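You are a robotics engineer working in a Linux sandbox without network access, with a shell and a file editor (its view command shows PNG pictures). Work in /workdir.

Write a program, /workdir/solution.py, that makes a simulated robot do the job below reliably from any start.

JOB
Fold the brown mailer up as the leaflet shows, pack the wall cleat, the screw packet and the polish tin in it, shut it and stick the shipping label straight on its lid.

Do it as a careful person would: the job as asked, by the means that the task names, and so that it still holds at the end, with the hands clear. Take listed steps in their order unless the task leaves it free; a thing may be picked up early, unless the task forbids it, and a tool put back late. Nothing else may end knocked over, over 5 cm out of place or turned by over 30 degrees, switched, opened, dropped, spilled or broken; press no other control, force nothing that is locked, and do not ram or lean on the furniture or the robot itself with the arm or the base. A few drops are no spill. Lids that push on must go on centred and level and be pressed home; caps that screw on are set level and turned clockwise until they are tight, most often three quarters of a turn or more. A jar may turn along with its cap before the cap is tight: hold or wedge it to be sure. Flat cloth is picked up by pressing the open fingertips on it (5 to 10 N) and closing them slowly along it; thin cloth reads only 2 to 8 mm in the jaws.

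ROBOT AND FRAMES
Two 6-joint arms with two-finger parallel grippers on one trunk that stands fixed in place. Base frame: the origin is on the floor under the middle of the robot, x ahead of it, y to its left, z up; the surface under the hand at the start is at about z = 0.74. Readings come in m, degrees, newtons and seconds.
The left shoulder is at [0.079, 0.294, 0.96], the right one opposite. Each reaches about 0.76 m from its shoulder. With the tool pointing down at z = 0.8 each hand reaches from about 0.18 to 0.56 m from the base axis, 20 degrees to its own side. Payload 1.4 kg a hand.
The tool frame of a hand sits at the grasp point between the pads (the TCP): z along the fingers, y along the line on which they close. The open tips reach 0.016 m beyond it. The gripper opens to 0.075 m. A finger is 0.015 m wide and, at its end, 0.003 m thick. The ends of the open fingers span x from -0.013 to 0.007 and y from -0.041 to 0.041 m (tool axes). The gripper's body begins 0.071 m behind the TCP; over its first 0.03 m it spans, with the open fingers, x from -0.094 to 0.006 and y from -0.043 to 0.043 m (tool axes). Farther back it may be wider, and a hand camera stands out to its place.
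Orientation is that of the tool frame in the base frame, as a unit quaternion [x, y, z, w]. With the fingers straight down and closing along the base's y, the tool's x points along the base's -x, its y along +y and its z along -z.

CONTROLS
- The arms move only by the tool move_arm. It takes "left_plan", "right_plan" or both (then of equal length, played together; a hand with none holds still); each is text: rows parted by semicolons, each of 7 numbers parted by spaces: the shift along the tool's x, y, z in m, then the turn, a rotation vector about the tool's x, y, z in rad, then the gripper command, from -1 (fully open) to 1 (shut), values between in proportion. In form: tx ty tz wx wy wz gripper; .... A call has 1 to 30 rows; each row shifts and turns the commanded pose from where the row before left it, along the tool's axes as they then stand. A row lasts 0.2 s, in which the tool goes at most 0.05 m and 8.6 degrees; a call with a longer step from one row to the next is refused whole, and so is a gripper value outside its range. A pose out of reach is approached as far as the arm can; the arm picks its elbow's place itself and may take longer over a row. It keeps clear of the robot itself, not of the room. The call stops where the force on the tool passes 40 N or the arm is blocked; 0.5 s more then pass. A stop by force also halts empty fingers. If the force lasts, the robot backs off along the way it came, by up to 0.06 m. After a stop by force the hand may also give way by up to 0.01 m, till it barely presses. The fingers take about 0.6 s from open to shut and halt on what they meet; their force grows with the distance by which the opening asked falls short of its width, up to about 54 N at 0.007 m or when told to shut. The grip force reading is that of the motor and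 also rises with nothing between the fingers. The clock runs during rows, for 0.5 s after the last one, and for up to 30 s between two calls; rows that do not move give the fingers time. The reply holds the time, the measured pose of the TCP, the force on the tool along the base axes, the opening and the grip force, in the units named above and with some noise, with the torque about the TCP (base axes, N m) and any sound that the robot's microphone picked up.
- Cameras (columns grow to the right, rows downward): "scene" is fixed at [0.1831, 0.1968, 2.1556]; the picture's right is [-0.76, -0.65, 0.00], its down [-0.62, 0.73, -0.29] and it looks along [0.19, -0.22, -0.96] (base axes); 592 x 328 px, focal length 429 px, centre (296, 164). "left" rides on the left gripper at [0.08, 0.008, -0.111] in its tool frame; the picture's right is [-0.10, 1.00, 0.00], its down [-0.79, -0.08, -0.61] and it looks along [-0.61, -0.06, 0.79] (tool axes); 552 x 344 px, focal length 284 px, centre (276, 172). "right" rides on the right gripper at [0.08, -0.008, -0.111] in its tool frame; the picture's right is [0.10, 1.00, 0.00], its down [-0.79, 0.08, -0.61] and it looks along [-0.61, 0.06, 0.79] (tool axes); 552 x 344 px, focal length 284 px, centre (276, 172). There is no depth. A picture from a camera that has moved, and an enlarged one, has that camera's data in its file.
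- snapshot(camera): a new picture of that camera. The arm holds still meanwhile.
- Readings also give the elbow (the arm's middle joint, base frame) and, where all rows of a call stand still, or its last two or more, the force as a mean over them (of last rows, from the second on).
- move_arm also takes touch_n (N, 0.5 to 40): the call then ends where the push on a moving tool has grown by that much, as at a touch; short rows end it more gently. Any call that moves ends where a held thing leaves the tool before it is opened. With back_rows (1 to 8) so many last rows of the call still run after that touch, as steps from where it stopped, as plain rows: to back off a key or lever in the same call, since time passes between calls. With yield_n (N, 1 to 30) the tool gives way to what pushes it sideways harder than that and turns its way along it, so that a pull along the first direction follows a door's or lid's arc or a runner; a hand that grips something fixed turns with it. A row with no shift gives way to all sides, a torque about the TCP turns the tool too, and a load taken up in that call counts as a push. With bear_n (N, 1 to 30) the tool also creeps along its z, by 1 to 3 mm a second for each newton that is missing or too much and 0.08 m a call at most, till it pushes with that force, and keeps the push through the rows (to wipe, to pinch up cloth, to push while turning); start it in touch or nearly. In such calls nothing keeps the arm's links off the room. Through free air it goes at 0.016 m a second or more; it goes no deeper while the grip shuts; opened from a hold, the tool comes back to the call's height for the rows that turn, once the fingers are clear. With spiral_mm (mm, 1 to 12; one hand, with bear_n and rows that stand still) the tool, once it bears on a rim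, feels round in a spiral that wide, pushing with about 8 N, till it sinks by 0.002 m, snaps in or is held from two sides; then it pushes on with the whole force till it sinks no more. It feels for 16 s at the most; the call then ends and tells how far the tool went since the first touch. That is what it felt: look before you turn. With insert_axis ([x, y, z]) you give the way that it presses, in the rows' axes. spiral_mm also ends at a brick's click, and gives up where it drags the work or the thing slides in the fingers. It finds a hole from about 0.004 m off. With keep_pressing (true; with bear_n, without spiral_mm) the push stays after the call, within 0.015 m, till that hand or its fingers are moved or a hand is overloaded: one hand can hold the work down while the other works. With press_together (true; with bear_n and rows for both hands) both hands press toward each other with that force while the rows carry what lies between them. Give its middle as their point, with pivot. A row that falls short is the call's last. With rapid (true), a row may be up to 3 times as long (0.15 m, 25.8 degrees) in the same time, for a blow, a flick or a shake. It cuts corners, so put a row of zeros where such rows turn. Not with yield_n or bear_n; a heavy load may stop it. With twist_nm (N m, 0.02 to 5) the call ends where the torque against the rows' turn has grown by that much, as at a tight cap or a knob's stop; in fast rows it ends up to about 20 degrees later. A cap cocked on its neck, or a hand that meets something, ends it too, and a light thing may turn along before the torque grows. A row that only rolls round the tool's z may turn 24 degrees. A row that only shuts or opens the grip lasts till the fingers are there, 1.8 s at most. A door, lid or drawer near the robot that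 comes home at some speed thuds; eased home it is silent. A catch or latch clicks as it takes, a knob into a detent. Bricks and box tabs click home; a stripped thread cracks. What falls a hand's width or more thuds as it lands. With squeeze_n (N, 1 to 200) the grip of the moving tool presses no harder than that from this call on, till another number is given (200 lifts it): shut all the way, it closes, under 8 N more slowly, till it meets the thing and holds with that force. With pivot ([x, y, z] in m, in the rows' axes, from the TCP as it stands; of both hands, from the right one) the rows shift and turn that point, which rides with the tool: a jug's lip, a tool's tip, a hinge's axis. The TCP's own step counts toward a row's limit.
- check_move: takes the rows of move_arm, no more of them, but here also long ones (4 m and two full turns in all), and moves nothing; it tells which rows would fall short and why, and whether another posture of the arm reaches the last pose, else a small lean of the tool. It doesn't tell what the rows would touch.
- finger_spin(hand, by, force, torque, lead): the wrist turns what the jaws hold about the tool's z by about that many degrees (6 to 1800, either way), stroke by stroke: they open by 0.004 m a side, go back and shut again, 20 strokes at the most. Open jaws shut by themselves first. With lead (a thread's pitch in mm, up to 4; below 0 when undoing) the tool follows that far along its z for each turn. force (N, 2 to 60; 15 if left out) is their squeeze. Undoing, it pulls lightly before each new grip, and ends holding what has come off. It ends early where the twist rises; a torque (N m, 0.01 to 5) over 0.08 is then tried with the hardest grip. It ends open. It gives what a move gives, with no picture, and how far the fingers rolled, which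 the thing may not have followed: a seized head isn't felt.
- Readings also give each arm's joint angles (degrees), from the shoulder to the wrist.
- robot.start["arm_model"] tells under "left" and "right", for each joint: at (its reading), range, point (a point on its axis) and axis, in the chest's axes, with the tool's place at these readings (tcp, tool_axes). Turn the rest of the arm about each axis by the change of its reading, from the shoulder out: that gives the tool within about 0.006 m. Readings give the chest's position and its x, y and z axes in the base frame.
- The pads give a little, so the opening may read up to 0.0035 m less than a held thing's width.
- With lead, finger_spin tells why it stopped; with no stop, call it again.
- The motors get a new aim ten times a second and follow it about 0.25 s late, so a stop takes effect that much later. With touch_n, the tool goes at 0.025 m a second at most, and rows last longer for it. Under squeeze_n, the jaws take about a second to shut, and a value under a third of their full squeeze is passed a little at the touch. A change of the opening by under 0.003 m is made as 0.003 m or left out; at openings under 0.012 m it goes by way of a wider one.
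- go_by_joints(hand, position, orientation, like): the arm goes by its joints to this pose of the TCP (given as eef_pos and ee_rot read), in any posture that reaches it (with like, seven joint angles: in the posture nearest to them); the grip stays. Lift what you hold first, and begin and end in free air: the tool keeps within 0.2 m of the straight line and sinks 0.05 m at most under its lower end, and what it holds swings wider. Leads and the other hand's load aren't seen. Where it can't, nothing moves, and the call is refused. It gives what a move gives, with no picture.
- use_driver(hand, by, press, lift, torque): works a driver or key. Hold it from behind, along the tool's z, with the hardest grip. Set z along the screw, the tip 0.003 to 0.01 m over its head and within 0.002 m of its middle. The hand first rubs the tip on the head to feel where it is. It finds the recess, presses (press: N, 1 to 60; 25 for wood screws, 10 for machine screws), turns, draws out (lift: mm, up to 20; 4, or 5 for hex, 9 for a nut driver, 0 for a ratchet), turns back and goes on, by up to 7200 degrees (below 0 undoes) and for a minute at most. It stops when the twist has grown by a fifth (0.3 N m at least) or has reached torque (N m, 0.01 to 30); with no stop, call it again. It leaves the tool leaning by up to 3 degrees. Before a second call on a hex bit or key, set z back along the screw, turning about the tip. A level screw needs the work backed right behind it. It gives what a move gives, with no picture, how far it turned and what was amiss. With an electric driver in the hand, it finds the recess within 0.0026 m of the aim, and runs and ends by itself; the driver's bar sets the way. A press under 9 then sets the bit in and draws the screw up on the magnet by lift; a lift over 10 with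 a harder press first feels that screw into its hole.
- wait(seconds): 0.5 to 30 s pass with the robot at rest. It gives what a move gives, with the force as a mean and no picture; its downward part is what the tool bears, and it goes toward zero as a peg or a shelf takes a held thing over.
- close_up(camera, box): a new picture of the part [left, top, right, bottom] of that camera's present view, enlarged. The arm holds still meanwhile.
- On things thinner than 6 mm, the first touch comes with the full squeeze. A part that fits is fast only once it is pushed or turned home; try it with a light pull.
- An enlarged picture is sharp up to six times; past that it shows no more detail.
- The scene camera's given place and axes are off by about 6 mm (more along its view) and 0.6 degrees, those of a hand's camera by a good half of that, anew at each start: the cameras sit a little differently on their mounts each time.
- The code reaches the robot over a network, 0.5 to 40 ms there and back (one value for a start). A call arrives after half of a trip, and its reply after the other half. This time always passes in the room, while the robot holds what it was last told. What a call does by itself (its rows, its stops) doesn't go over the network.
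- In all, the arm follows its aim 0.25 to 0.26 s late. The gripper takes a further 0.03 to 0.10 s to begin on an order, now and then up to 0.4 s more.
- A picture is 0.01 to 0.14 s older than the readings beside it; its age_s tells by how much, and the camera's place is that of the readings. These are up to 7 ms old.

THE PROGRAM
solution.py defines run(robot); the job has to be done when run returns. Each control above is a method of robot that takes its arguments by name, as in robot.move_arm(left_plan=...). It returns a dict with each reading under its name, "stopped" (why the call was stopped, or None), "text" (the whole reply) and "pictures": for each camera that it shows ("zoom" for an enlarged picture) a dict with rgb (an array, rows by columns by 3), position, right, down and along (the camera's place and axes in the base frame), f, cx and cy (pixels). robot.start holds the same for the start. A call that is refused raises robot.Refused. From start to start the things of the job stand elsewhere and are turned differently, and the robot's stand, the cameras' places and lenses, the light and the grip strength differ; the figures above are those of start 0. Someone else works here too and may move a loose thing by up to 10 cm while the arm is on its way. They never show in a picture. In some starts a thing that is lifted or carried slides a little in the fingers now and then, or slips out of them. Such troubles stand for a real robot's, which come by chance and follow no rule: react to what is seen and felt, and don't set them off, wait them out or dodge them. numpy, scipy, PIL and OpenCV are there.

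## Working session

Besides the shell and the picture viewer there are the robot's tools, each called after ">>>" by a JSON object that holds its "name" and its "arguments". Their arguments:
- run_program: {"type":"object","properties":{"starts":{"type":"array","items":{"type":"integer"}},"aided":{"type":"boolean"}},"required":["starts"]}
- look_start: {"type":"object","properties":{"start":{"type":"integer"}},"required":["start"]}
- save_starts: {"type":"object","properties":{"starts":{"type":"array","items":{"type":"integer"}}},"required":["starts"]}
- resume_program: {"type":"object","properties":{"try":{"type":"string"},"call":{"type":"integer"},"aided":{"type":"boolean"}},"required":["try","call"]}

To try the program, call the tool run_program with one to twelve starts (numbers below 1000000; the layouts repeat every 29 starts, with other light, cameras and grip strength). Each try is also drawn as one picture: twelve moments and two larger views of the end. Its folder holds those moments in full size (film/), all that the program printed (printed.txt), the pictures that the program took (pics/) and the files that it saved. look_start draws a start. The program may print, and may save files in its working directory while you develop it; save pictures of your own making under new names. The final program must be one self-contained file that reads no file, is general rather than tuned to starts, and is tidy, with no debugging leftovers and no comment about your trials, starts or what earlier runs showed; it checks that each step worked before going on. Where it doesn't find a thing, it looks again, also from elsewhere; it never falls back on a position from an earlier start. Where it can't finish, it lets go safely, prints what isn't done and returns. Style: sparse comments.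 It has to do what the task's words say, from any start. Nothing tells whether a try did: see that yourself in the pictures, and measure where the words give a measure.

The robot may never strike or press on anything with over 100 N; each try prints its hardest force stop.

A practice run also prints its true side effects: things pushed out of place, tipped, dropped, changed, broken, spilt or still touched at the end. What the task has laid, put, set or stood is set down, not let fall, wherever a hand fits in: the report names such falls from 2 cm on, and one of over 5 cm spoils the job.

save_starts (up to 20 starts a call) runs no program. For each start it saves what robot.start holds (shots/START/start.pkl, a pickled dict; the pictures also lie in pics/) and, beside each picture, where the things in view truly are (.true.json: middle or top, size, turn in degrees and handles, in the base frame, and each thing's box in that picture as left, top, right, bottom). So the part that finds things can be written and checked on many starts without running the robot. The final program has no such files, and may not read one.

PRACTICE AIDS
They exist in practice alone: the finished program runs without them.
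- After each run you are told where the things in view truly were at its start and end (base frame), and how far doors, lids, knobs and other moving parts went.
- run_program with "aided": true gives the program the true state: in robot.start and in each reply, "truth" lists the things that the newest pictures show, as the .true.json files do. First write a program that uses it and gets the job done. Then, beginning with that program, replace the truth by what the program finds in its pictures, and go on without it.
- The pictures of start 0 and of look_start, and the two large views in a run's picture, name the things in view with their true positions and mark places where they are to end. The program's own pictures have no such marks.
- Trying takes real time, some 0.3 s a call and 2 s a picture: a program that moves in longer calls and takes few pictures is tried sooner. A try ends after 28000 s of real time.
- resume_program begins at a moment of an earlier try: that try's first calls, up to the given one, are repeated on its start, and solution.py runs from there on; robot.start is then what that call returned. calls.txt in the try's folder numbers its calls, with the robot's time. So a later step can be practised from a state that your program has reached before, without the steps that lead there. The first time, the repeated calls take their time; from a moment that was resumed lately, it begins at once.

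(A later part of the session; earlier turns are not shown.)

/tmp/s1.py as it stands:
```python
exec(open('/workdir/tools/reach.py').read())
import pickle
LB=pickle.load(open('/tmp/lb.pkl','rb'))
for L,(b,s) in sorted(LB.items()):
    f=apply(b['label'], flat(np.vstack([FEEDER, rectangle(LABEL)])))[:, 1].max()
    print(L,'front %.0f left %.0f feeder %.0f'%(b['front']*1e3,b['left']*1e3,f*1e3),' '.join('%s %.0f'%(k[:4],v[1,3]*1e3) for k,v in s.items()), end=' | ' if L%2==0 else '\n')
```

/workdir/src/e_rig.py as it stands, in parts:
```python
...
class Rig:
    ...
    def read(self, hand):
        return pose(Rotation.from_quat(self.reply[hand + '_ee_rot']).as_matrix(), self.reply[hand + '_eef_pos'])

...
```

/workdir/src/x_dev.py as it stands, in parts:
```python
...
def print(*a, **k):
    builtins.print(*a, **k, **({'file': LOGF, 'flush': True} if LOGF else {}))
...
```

```bash
cd /workdir && cat > /tmp/sv.py <<'E'
import re,glob,numpy as np
for f in sorted(glob.glob('/workdir/runs/0[89]*_start*/log.txt')):
    L=open(f).read().split('\n'); last=None
    for i,l in enumerate(L):
        m=re.search(r'seen .*\| \((\S+) (\S+) (\S+) ',l)
        if m: last=[float(v) for v in m.groups()]
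        if ' shove ' in l and l.count('[')>5 and last:
            leans=re.findall(r'\] (\d+) \[',l)
            if ' end ' not in L[i+1]: continue
            e=re.search(r'\[([^\[\]]*)\] (\S+)$',L[i+1]); want=[float(v) for v in e[1].split()]+[float(e[2])]
            nx=next((re.search(r'seen .*\| \((\S+) (\S+) (\S+) ',k) for k in L[i+1:] if ' seen ' in k),None)
            if not nx: continue
            got=[float(v) for v in nx.groups()]; w=lambda a:(a+180)%360-180
            turn=w(want[2]-last[2]); dist=np.hypot(want[0]-last[0],want[1]-last[1])
            F=re.findall(r'\[([^\[\]]*)\]',L[i+1])
            print(f.split('/')[3][:11],l.split()[0],leans,'turn %4.0f dist %3.0f | err %4.0f %4.0f'%(turn,dist,w(got[2]-want[2]),np.hypot(got[0]-want[0],got[1]-want[1])),'|',F[2],'|',F[4])
E
python3 /tmp/sv.py | awk '{ if ($0 ~ /turn +-?([3-9][0-9]|1[0-9][0-9]) / || $0 ~ /39/) print }' | cut -c1-150 | tail -60
```

```text
087_start1 [414] ['39', '39'] turn   36 dist  52 | err  -32   34 | -3.5  4.5  4.4 | -1.5 -0.7  1.5
087_start1 [425] ['39', '39'] turn   32 dist  34 | err  -26   28 | -2.5  5.5  6.7 | -3.6 -1.7  1.2
087_start1 [436] ['39', '39'] turn   26 dist  28 | err  -19   24 | -0.1  5.4  6.4 | -4.1 -2.8  3.3
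087_start1 [449] ['39', '39'] turn   19 dist  24 | err  -13   14 | -3.2  5.5  5.7 | -3.2 -2.8  1.8
087_start1 [473] ['39', '39'] turn   13 dist   4 | err   -4    4 | -0.9  5.3  5.1 | -3.9 -2.4  0.3
087_start1 [487] ['39', '39'] turn    4 dist   4 | err    1    6 | 4.8 1.2 6.3 | -4.  -5.4  5.1
087_start14 [492] ['39', '39'] turn   15 dist  61 | err  -10   10 | -0.6  5.8  6.9 | -4.1 -1.8  1. 
087_start14 [508] ['39', '39'] turn   10 dist  10 | err   -3    5 | 2.9 3.6 8.1 | -7.5 -3.1  5.6
087_start28 [467] ['39', '39'] turn   37 dist  52 | err  -36   40 | -2.1  3.2  3.5 | -4.7 -3.   0.8
087_start6 [340] ['15', '15'] turn   33 dist  91 | err  -20   43 |  5.9 -0.6  8.9 | -0.2 -4.3  9.1
088_start10 [114] ['15', '15'] turn   32 dist  36 | err  -15    6 |  1.2 -5.6  6.  | -0.8 -1.4  1.4
088_start10 [207] ['27', '39'] turn   -1 dist  16 | err    3    7 | -3.7  1.1  1.8 | -3.5 -1.2  1.1
088_start11 [98] ['15', '15'] turn -146 dist 153 | err   92   45 | -6.3  5.8  5.5 |  2.4 -4.9 10.3
088_start11 [117] ['15', '15'] turn  -98 dist  50 | err   84   20 | -6.3  4.5  1.9 |  1.3 -5.3 10.8
088_start11 [132] ['27', '15'] turn  -84 dist  20 | err   78   16 |  7.4 -0.3  3.8 | 7.4 1.3 9.4
088_start11 [149] ['15', '15'] turn  -78 dist  16 | err   52   89 |  8.  -0.3  3.8 | 5.3 2.4 7.8
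088_start11 [180] ['15', '15'] turn  -52 dist  89 | err   52   68 | 6.4 2.4 7.2 | 6.2 2.8 7.8
088_start11 [206] ['15', '15'] turn  -52 dist  68 | err   43   42 | -5.9  5.3  2.7 |  0.8 -4.5  8. 
088_start11 [223] ['15', '15'] turn  -43 dist  42 | err   29   11 |  7.7 -1.1  8.9 |  5.3  0.3 11.3
088_start17 [139] ['27', '15'] turn    8 dist 124 | err   -4   16 |  3.6 -3.3  8.  |  4.6 -2.6  7. 
088_start2 [493] ['39', '39'] turn   36 dist  60 | err  -21   15 | -2.8  2.7  1.5 | -5.3 -3.3  2.9
088_start2 [508] ['39', '39'] turn   21 dist  15 | err   -9   10 | -0.2  5.9  6.5 | -5.4 -2.7  2.2
088_start2 [523] ['39', '39'] turn    9 dist  10 | err   -1    8 |  4.2 -1.8  4.9 | -5.7 -4.5  3.8
088_start20 [468] ['39', '39'] turn   34 dist  59 | err  -30   39 | -3.2  3.5  1.6 | -4.8 -1.4  1. 
088_start20 [497] ['39', '39'] turn   30 dist  39 | err    1    3 | 5.5 0.9 6.2 | -4.9 -5.5  3.1
088_start23 [271] ['27', '39'] turn   -1 dist  19 | err    1    9 | -2.9  1.1  2.  | -2.4 -2.   2.6
088_start5 [103] ['39', '27'] turn -170 dist 208 | err -146  112 |  3.6 -1.6  3.4 | 5.5 2.7 6.9
088_start5 [122] ['27', '27'] turn  146 dist 112 | err -125   39 | -2.2  4.3  3.4 | 3.4 6.1 6.5
088_start5 [141] ['15', '27'] turn  101 dist  50 | err  -95   39 | -2.2  6.4  7.4 | -4.3 -3.6  3.1
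088_start5 [158] ['15', '27'] turn   77 dist  58 | err  -73   68 | -2.8  4.3  3.5 | -5.3 -3.8  1.7
088_start5 [175] ['39', '39'] turn -108 dist 198 | err  112  253 | -6.8  5.7  2.  | -1.2 -1.7  1.7
088_start5 [194] ['39', '15'] turn  -62 dist 223 | err   65  207 | -7.9  4.3  1.4 | -0.8 -4.   5.7
088_start5 [213] ['15', '15'] turn   62 dist 100 | err  -44   36 | 0.3 5.6 6.9 | -5.4 -7.5  6.7
088_start5 [232] ['15', '15'] turn   90 dist  41 | err  -81   42 | 0.6 4.2 7.7 | -6.5 -5.2  2. 
088_start5 [249] ['15', '15'] turn   81 dist  42 | err  -59   47 |  1.8 -5.6  6.1 | -3.5 -4.2  3.5
088_start5 [269] ['15', '15'] turn   59 dist  47 | err  -49   71 |  5.1 -3.2  5.9 | 6.9 0.1 5.2
088_start5 [287] ['15', '15'] turn   49 dist  71 | err  -46   73 | -3.1 -3.9  7.9 | -4.5 -4.1  2.6
088_start5 [305] ['15', '15'] turn   46 dist  73 | err  -46   72 |  6.  -1.7  5.6 | 7.4 5.2 5.7
088_start5 [322] ['15', '15'] turn   46 dist  72 | err  -48   77 |  6.5 -2.3  6.  | 7.6 2.1 6.8
088_start5 [340] ['15', '15'] turn   48 dist  77 | err  -52   75 |  4.9 -3.9  6.3 | 4.6 2.9 7.1
088_start5 [358] ['15', '15'] turn   52 dist  75 | err  -46   74 |  0.3 -5.3  6.8 | -5.4 -3.6  2.6
088_start5 [376] ['15', '15'] turn   46 dist  74 | err  -52   80 | 11.  -2.5  0.6 | 7.  3.1 5.9
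088_start5 [395] ['15', '15'] turn   52 dist  80 | err  -41   80 |  1.8 -2.8  1.8 |  2.1 -0.6  6.3
088_start5 [413] ['15', '15'] turn   41 dist  80 | err  -41   81 |  5.2 -4.1  6.3 | 7.3 0.5 4.9
088_start5 [430] ['15', '15'] turn   41 dist  81 | err  -37   91 |  4.  -2.5  9.8 |  7.2 -0.8  7.4
088_start5 [449] ['15', '15'] turn   37 dist  91 | err  -35   92 |  4.8 -0.1 10.2 | 7.9 0.7 6.5
088_start5 [466] ['15', '15'] turn   35 dist  92 | err  -22   81 |  6.1 -2.6  6.7 |  6.7 -1.2  8.8
088_start8 [93] ['27', '15'] turn  139 dist 193 | err  -89   65 |  0.4 -5.7  6.8 | -6.6 -6.8  4.7
088_start8 [112] ['15', '15'] turn   89 dist  65 | err  -42   20 |  0.4 -4.7 10.  | -3.9 -5.2  5.8
088_start8 [131] ['15', '15'] turn   42 dist  20 | err  -15    6 |  2.8 -3.9  5.9 |  0.7 -1.5  3.6
090_start11 [98] ['39', '39'] turn -152 dist 156 | err  143  148 |  6.4 -0.1  7.6 |  3.7 -2.6  2.7
090_start11 [114] ['39', '39'] turn -125 dist 121 | err   86  148 | -5.   8.7  4.4 |  4.5 -0.7  4.7
090_start11 [183] ['39', '27'] turn -101 dist 129 | err   84  199 | 3.1 6.4 9.3 |  4.6 -1.7  2.9
090_start11 [203] ['39', '15'] turn  -67 dist 214 | err  -96  650 | -6.3  8.4  6.4 |  6.1 -0.7  4.1
090_start14 [210] ['27', '39'] turn   -1 dist  29 | err   -3    2 | -4.2  1.9  3.6 | -4.   0.3  2.6
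090_start15 [122] ['39', '15'] turn  114 dist  87 | err  -32   69 |  1.3 -3.   3.2 | -2.5 -3.4  4.1
090_start17 [416] ['15', '39'] turn   -6 dist  23 | err    5   22 |  1.5  3.8 18.2 |  5.4 -2.8  5.2
090_start17 [429] ['15', '39'] turn   -5 dist  22 | err    5   21 |  1.3  3.1 16.1 |  5.4 -2.9  5.8
090_start5 [103] ['39', '39'] turn  132 dist 192 | err  -92  138 | -1.5  2.8  2.5 | -3.4 -7.4  7.1
090_start5 [122] ['39', '15'] turn -132 dist   8 | err   45  439 | 6.7 2.5 8.1 |  5.5 -3.8 10.6
```

```bash
cd /workdir && python3 /tmp/sv.py | grep -v "'39'" | grep -E '^(090|088)' | grep -vE '088_start(5|11|8) ' | cut -c1-150; grep -E 'shove|  end' runs/090_start11/log.txt | cut -c1-200 | head -8
```

```text
088_start10 [114] ['15', '15'] turn   32 dist  36 | err  -15    6 |  1.2 -5.6  6.  | -0.8 -1.4  1.4
088_start10 [131] ['15', '15'] turn   15 dist   6 | err   -5   12 | -1.1 -3.   4.7 | -2.7 -3.9  3.2
088_start17 [139] ['27', '15'] turn    8 dist 124 | err   -4   16 |  3.6 -3.3  8.  |  4.6 -2.6  7. 
088_start2 [118] ['15', '15'] turn   15 dist  69 | err   -8   19 |  4.5 -4.6  8.8 |  2.3 -0.5  2.6
088_start2 [135] ['15', '15'] turn    8 dist  19 | err   -5    7 |  4.5 -4.8  6.7 |  1.  -2.5  7.7
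088_start2 [151] ['15', '15'] turn    5 dist   7 | err   -4    4 |  4.2 -5.7  7.4 | -2.4  2.9  7.2
088_start20 [121] ['15', '15'] turn    5 dist  63 | err   -1   10 | -0.2 -6.1  4.6 | -3.2 -5.   7.8
088_start23 [167] ['15', '15'] turn  -10 dist  64 | err   15   28 |  3.1 -5.2  7.8 | -1.8 -5.4  7. 
088_start23 [182] ['15', '15'] turn  -15 dist  28 | err   10   13 |  2.9 -5.6  6.4 | -2.1 -6.4  6.6
088_start23 [196] ['15', '15'] turn  -10 dist  13 | err    3    4 |  0.1 -7.3 10.6 | -3.3 -2.4  3.3
088_start3 [82] ['15', '15'] turn  -27 dist 125 | err   10   24 |  3.1 -3.8 10.4 |  6.4 -3.8 10.3
088_start3 [100] ['15', '15'] turn  -10 dist  24 | err    3    3 | -4.3  3.3  1.7 |  3.2 -2.3  8.8
088_start7 [78] ['15', '15'] turn   18 dist  26 | err  -13   17 |  4.9 -5.4  7.2 | -3.1  2.3  9.2
088_start7 [93] ['15', '15'] turn   13 dist  17 | err   -9   11 |  4.6 -4.7  7.9 | -1.8  2.4  5.9
088_start7 [108] ['15', '15'] turn    9 dist  11 | err   -6    6 |  4.8 -5.8  8.8 | -3.9  1.2  7.1
088_start7 [123] ['15', '15'] turn    6 dist   6 | err   -5    2 |  4.8 -5.6  9.5 | -4.1 -1.4  4.3
090_start13 [137] ['15', '15'] turn   12 dist  74 | err   -3   14 |  3.  -4.5  7.8 | -0.3 -7.5 12.1
090_start14 [118] ['15', '15'] turn   26 dist  57 | err  -11   22 | -3.2  4.5  5.  | 3.2 3.4 2.7
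090_start14 [135] ['15', '15'] turn   11 dist  22 | err   -4   15 |  2.3 -4.9  7.2 | -2.7 -2.2  2.4
090_start16 [91] ['15', '15'] turn   -4 dist  28 | err    1    6 |  4.5 -5.5  7.8 |  3.2 -2.3  8.7
090_start17 [142] ['27', '15'] turn    8 dist 124 | err   -2   21 |  4.2 -2.1  6.8 |  4.6 -3.6  9. 
090_start17 [160] ['15', '15'] turn    2 dist  21 | err    0    6 |  6.5 -3.5  8.2 |  4.5 -5.3 10.2
090_start17 [255] ['27', '27'] turn   -6 dist  13 | err    4    9 | -8.3  0.4 17.1 |  7.1 -1.5  4.9
090_start17 [269] ['27', '27'] turn   -4 dist   9 | err    3    7 | -2.  -0.5 16.8 |  6.2 -1.6  4.4
090_start17 [321] ['27', '27'] turn   -8 dist  20 | err    5   18 | -0.4  5.6 21.2 |  5.1 -2.2  4. 
090_start17 [335] ['27', '27'] turn   -5 dist  18 | err    4   17 | -0.7  5.1 20.3 |  5.4 -0.7  3.2
090_start17 [351] ['27', '15'] turn   -4 dist  17 | err    4   16 | -1.8 -0.1 18.1 |  6.2 -3.4  6.3
090_start17 [365] ['27', '15'] turn   -4 dist  16 | err    3   15 | -1.6  0.1 15.7 |  6.2 -3.5  6.7
090_start17 [443] ['27', '15'] turn   -5 dist  21 | err    3   23 | -4.8  8.2 23.6 |  5.9 -3.7  7.8
090_start17 [457] ['27', '15'] turn   -3 dist  23 | err    2   24 | -5.5  9.1 27.7 |  4.9 -3.6  7.2
090_start17 [491] ['15', '15'] turn   -3 dist  35 | err    0    7 |  5.7 -4.4 10.7 |  5.3 -2.5  6.6
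090_start17 [506] ['27', '15'] turn    0 dist   7 | err    0    4 |  5.2 -3.4  5.9 |  5.1 -3.3  9.4
090_start18 [79] ['15', '15'] turn   23 dist  41 | err  -12   27 |  3.5 -5.3  6.4 | -4.1 -0.5  1.9
090_start18 [98] ['15', '15'] turn   12 dist  27 | err   -3    9 |  3.2 -5.9  7.3 | -4.  -4.4  6. 
090_start19 [79] ['15', '15'] turn   29 dist  18 | err  -14   26 |  0.2 -4.6  7.  | -2.7 -2.9  1.9
090_start19 [96] ['15', '15'] turn   14 dist  26 | err   -6   22 |  3.7 -6.6  8.2 | -2.7 -2.1  1.3
090_start19 [112] ['15', '15'] turn    6 dist  22 | err    1    6 |  3. -6.  8. | -2.8 -2.2  2.8
090_start21 [162] ['15', '15'] turn   15 dist  66 | err   -2    9 |  4.2 -5.3  7.1 | -3.2 -2.6  2.8
090_start4 [103] ['15', '15'] turn   -6 dist  49 | err    2   14 |  1.7 -5.9  7.9 |  2.5 -2.7 10.3
090_start4 [202] ['27', '27'] turn   -2 dist  24 | err    3   14 | -3.2  0.9  1.4 | -3.7  0.2  2.3
090_start7 [78] ['15', '15'] turn   18 dist  26 | err   -6    4 |  5.4 -4.3  7.6 | -3.3 -1.2  2. 
090_start7 [96] ['15', '15'] turn    6 dist   4 | err   -2    2 |  5.1 -2.9  8.1 | -0.8  0.3  1.9
090_start7 [185] ['27', '27'] turn   -5 dist   9 | err    2    5 | -3.1 -3.8  9.4 |  6.1 -4.3  7.9
[98] shove 28 28 [-1.3  0.1 -1. ] [-0.9  2.7 10.1] 39 [ 1.  -1.   0.9] [0.5 0.4 1. ] [-2.7 -2.6 12.6] 39 [-0.2  1.4 -2.4]
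[100]   end [-1.7 -6.5  1.1] [ 6.4 -0.1  7.6] [ 0.1  5.1 -0.2] [ 3.7 -2.6  2.7] [352.  -0.] -90.0
[114] shove 25 29 [-1.   0.7  0. ] [-2.8  2.   9. ] 39 [0. 0. 0.] [-0.1 -0.3  0.6] [-4.2 -3.2 12. ] 39 [-0.2  0.2 -2.1]
[116]   end [ -3.9 -11.   -1.3] [-5.   8.7  4.4] [-3.   3.4 -2.8] [ 4.5 -0.7  4.7] [354.9 -38.5] -72.1
[133] shove 28 34 [ 0.7 -1.1  0.1] [0.1 0.4 7.2] 39 [0. 0. 0.] [-1.2  0.3 -1.1] [-4.2 -1.4  9.3] 27 [ 1.5  0.5 -0.4]
[160] shove 24 30 [-0.3 -0.9 -0.2] [-3.7  3.6  8.6] 39 [-0.4 -1.9 -0. ] [ 0.3 -0.  -0.9] [0.2 0.1 6.5] 27 [2.7 1.6 0. ]
[183] shove 19 19 [-0.7  2.1 -0.5] [-2.1  1.7  7.7] 39 [0. 0. 0.] [-0.8 -0.3 -0.2] [ 0.9  0.3 11.3] 27 [ 1.5  1.2 -1.7]
[185]   end [ 2.1  6.2 -2.3] [3.1 6.4 9.3] [-5.5  0.8 -2.5] [ 4.6 -1.7  2.9] [352.   0.] -90.0
```

View /workdir/runs/090_start5/film.png

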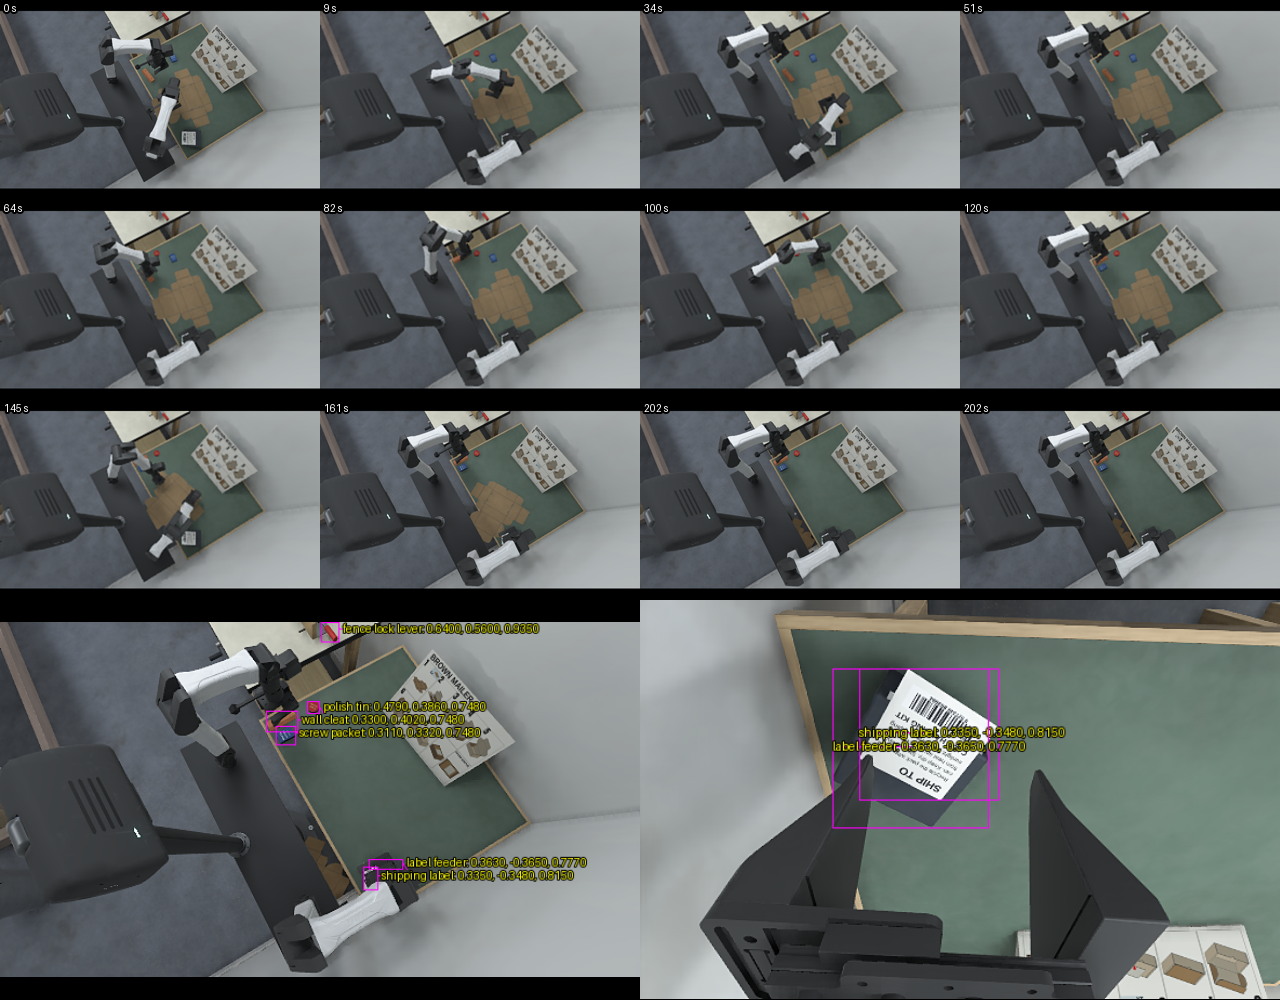

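```bash
cd /workdir && grep -E 'seen' runs/088_start5/log.txt | cut -c1-100 | tail -22 | head -16; python3 /tmp/s1.py 2>/dev/null | grep -E '^(5|8|11|15|22) '; ls runs/088_start5/pics | grep -E '^3[0-9][0-9]_scene.png' | head -3; ls runs/090_start11/film; grep -B1 -A1 STOPPED runs/090_start11/log.txt | cut -c1-150
```

```text
[95] seen [538.9 -94.7] 79.6 0.89 | (538 -93 80 0) 
[114] seen [461.9 -31.5] 123.5 0.79 | (460 -30 124 0) 
[133] seen [389.4 -16.3] 144.5 0.64 | (388 -15 145 0) 
[150] seen [339.8 -10.9] 151.1 0.55 | (338 -10 151 0) 
[167] seen [325.7 -12.6] 154.7 0.56 | (324 -12 155 0) 
[186] seen [288.4  43.8] 158.8 0.53 | (286 45 159 0) 
[203] seen [307.9  55.2] 162.0 0.52 | (306 56 162 0) 
[224] seen [369.3  36.7] 180.0 0.71 | (367 38 -180 0) 
[240] seen [351.   40.3] -171.0 0.68 | (349 42 -171 0) 
[260] seen [314.3  24.8] -149.6 0.72 | (313 26 -149 0) 
[278] seen [282.8  -2.4] -139.3 0.66 | (281 -1 -139 0) 
[296] seen [280.4   5.5] -135.8 0.68 | (279 7 -136 0) 
[314] seen [283.5  17. ] -136.6 0.69 | (282 18 -136 0) 
[331] seen [284.1  29.5] -138.1 0.68 | (282 31 -138 0) 
[349] seen [283.4  26.7] -141.8 0.68 | (282 28 -142 0) 
[367] seen [283.4  23.1] -135.9 0.68 | (282 24 -136 0) 
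8 front 320 left 415 feeder -309 flat 0 fold 0 last 66 pack -40 shut 0 | 9 front 245 left 435 feeder -311 flat 0 fold 0 last 64 pack -40 shut 0
22 front 265 left 400 feeder -349 flat 0 fold 0 last 60 pack -40 shut 0 | 23 front 180 left 425 feeder -295 flat 0 fold 0 last 80 pack -40 shut 0
313_scene.png
332_scene.png
351_scene.png
00_0s.png
01_25s.png
02_56s.png
03_79s.png
04_110s.png
05_156s.png
06_200s.png
07_242s.png
08_305s.png
09_324s.png
10_366s.png
11_367s.png
[133] shove 28 34 [ 0.7 -1.1  0.1] [0.1 0.4 7.2] 39 [0. 0. 0.] [-1.2  0.3 -1.1] [-4.2 -1.4  9.3] 27 [ 1.5  0.5 -0.4]
  [134] STOPPED stopped in row 16 (left hand): the force on the tool passed its limit at 40 N (the readings are from after the stop); the commanded po
Looking again, as stopped in row 16 (left hand): the force on the tool passed its limit at 40 N (the readings are from after the stop); the commanded 
--
[160] shove 24 30 [-0.3 -0.9 -0.2] [-3.7  3.6  8.6] 39 [-0.4 -1.9 -0. ] [ 0.3 -0.  -0.9] [0.2 0.1 6.5] 27 [2.7 1.6 0. ]
  [161] STOPPED stopped in row 19 (left hand): the force on the tool passed its limit at 40 N (the readings are from after the stop); the commanded po
Looking again, as stopped in row 19 (left hand): the force on the tool passed its limit at 40 N (the readings are from after the stop); the commanded 
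```

```bash
cd /workdir && python3 - <<'E'
import cv2,numpy as np,glob
fs=['runs/088_start5/pics/313_scene.png']+sorted(glob.glob('runs/088_start5/pics/31[0-9]_zoom.png'))[:1]+sorted(glob.glob('runs/090_start11/pics/1[47][0-9]_zoom.png'))[:2]
ims=[cv2.resize(cv2.imread(f),(592,328)) for f in fs]; print(fs)
while len(ims)<4: ims.append(ims[0]*0)
cv2.imwrite('/tmp/m.png',np.vstack([np.hstack(ims[:2]),np.hstack(ims[2:4])]))
E
python3 /tmp/s1.py 2>/dev/null | tr '|' '\n' | sed 's/^ //' | grep -E '^(5|8|11|15|22) '; grep -E 'seen' runs/090_start11/log.txt | cut -c1-100 | tail -8
```

```text
['runs/088_start5/pics/313_scene.png', 'runs/088_start5/pics/314_zoom.png', 'runs/090_start11/pics/149_zoom.png', 'runs/090_start11/pics/176_zoom.png']
5 front 265 left 420 feeder -281 flat 0 fold 0 last 94 pack -40 shut 0
8 front 320 left 415 feeder -309 flat 0 fold 0 last 66 pack -40 shut 0 
11 front 265 left 370 feeder -296 flat 0 fold 0 last 79 pack -40 shut 0
15 front 255 left 335 feeder -349 flat -20 fold -20 last 40 pack -60 shut 0
22 front 265 left 400 feeder -349 flat 0 fold 0 last 60 pack -40 shut 0 
[70] seen [491.3 -75.1] 62.4 0.86 | (490 -72 62 0) 
[90] seen [491.3 -75.1] 62.4 0.85 | (490 -72 62 0) 
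[107] seen [ 458.8 -106.5] 53.3 0.82 | (457 -104 53 0) 
[125] seen [ 288.9 -173. ] 14.0 0.50 | (287 -170 14 0) 
[149] seen [ 346.1 -148.4] 11.7 0.62 | (344 -146 12 0) 
[176] seen [ 409.6 -118.4] 11.1 0.80 | (408 -116 11 0) 
[194] seen [ 248.  -171.5] -5.7 0.50 | (246 -169 -6 0) 
[214] seen [626.9 449.2] -0.08 0.04 | (-204 -238 -169 159) 
```

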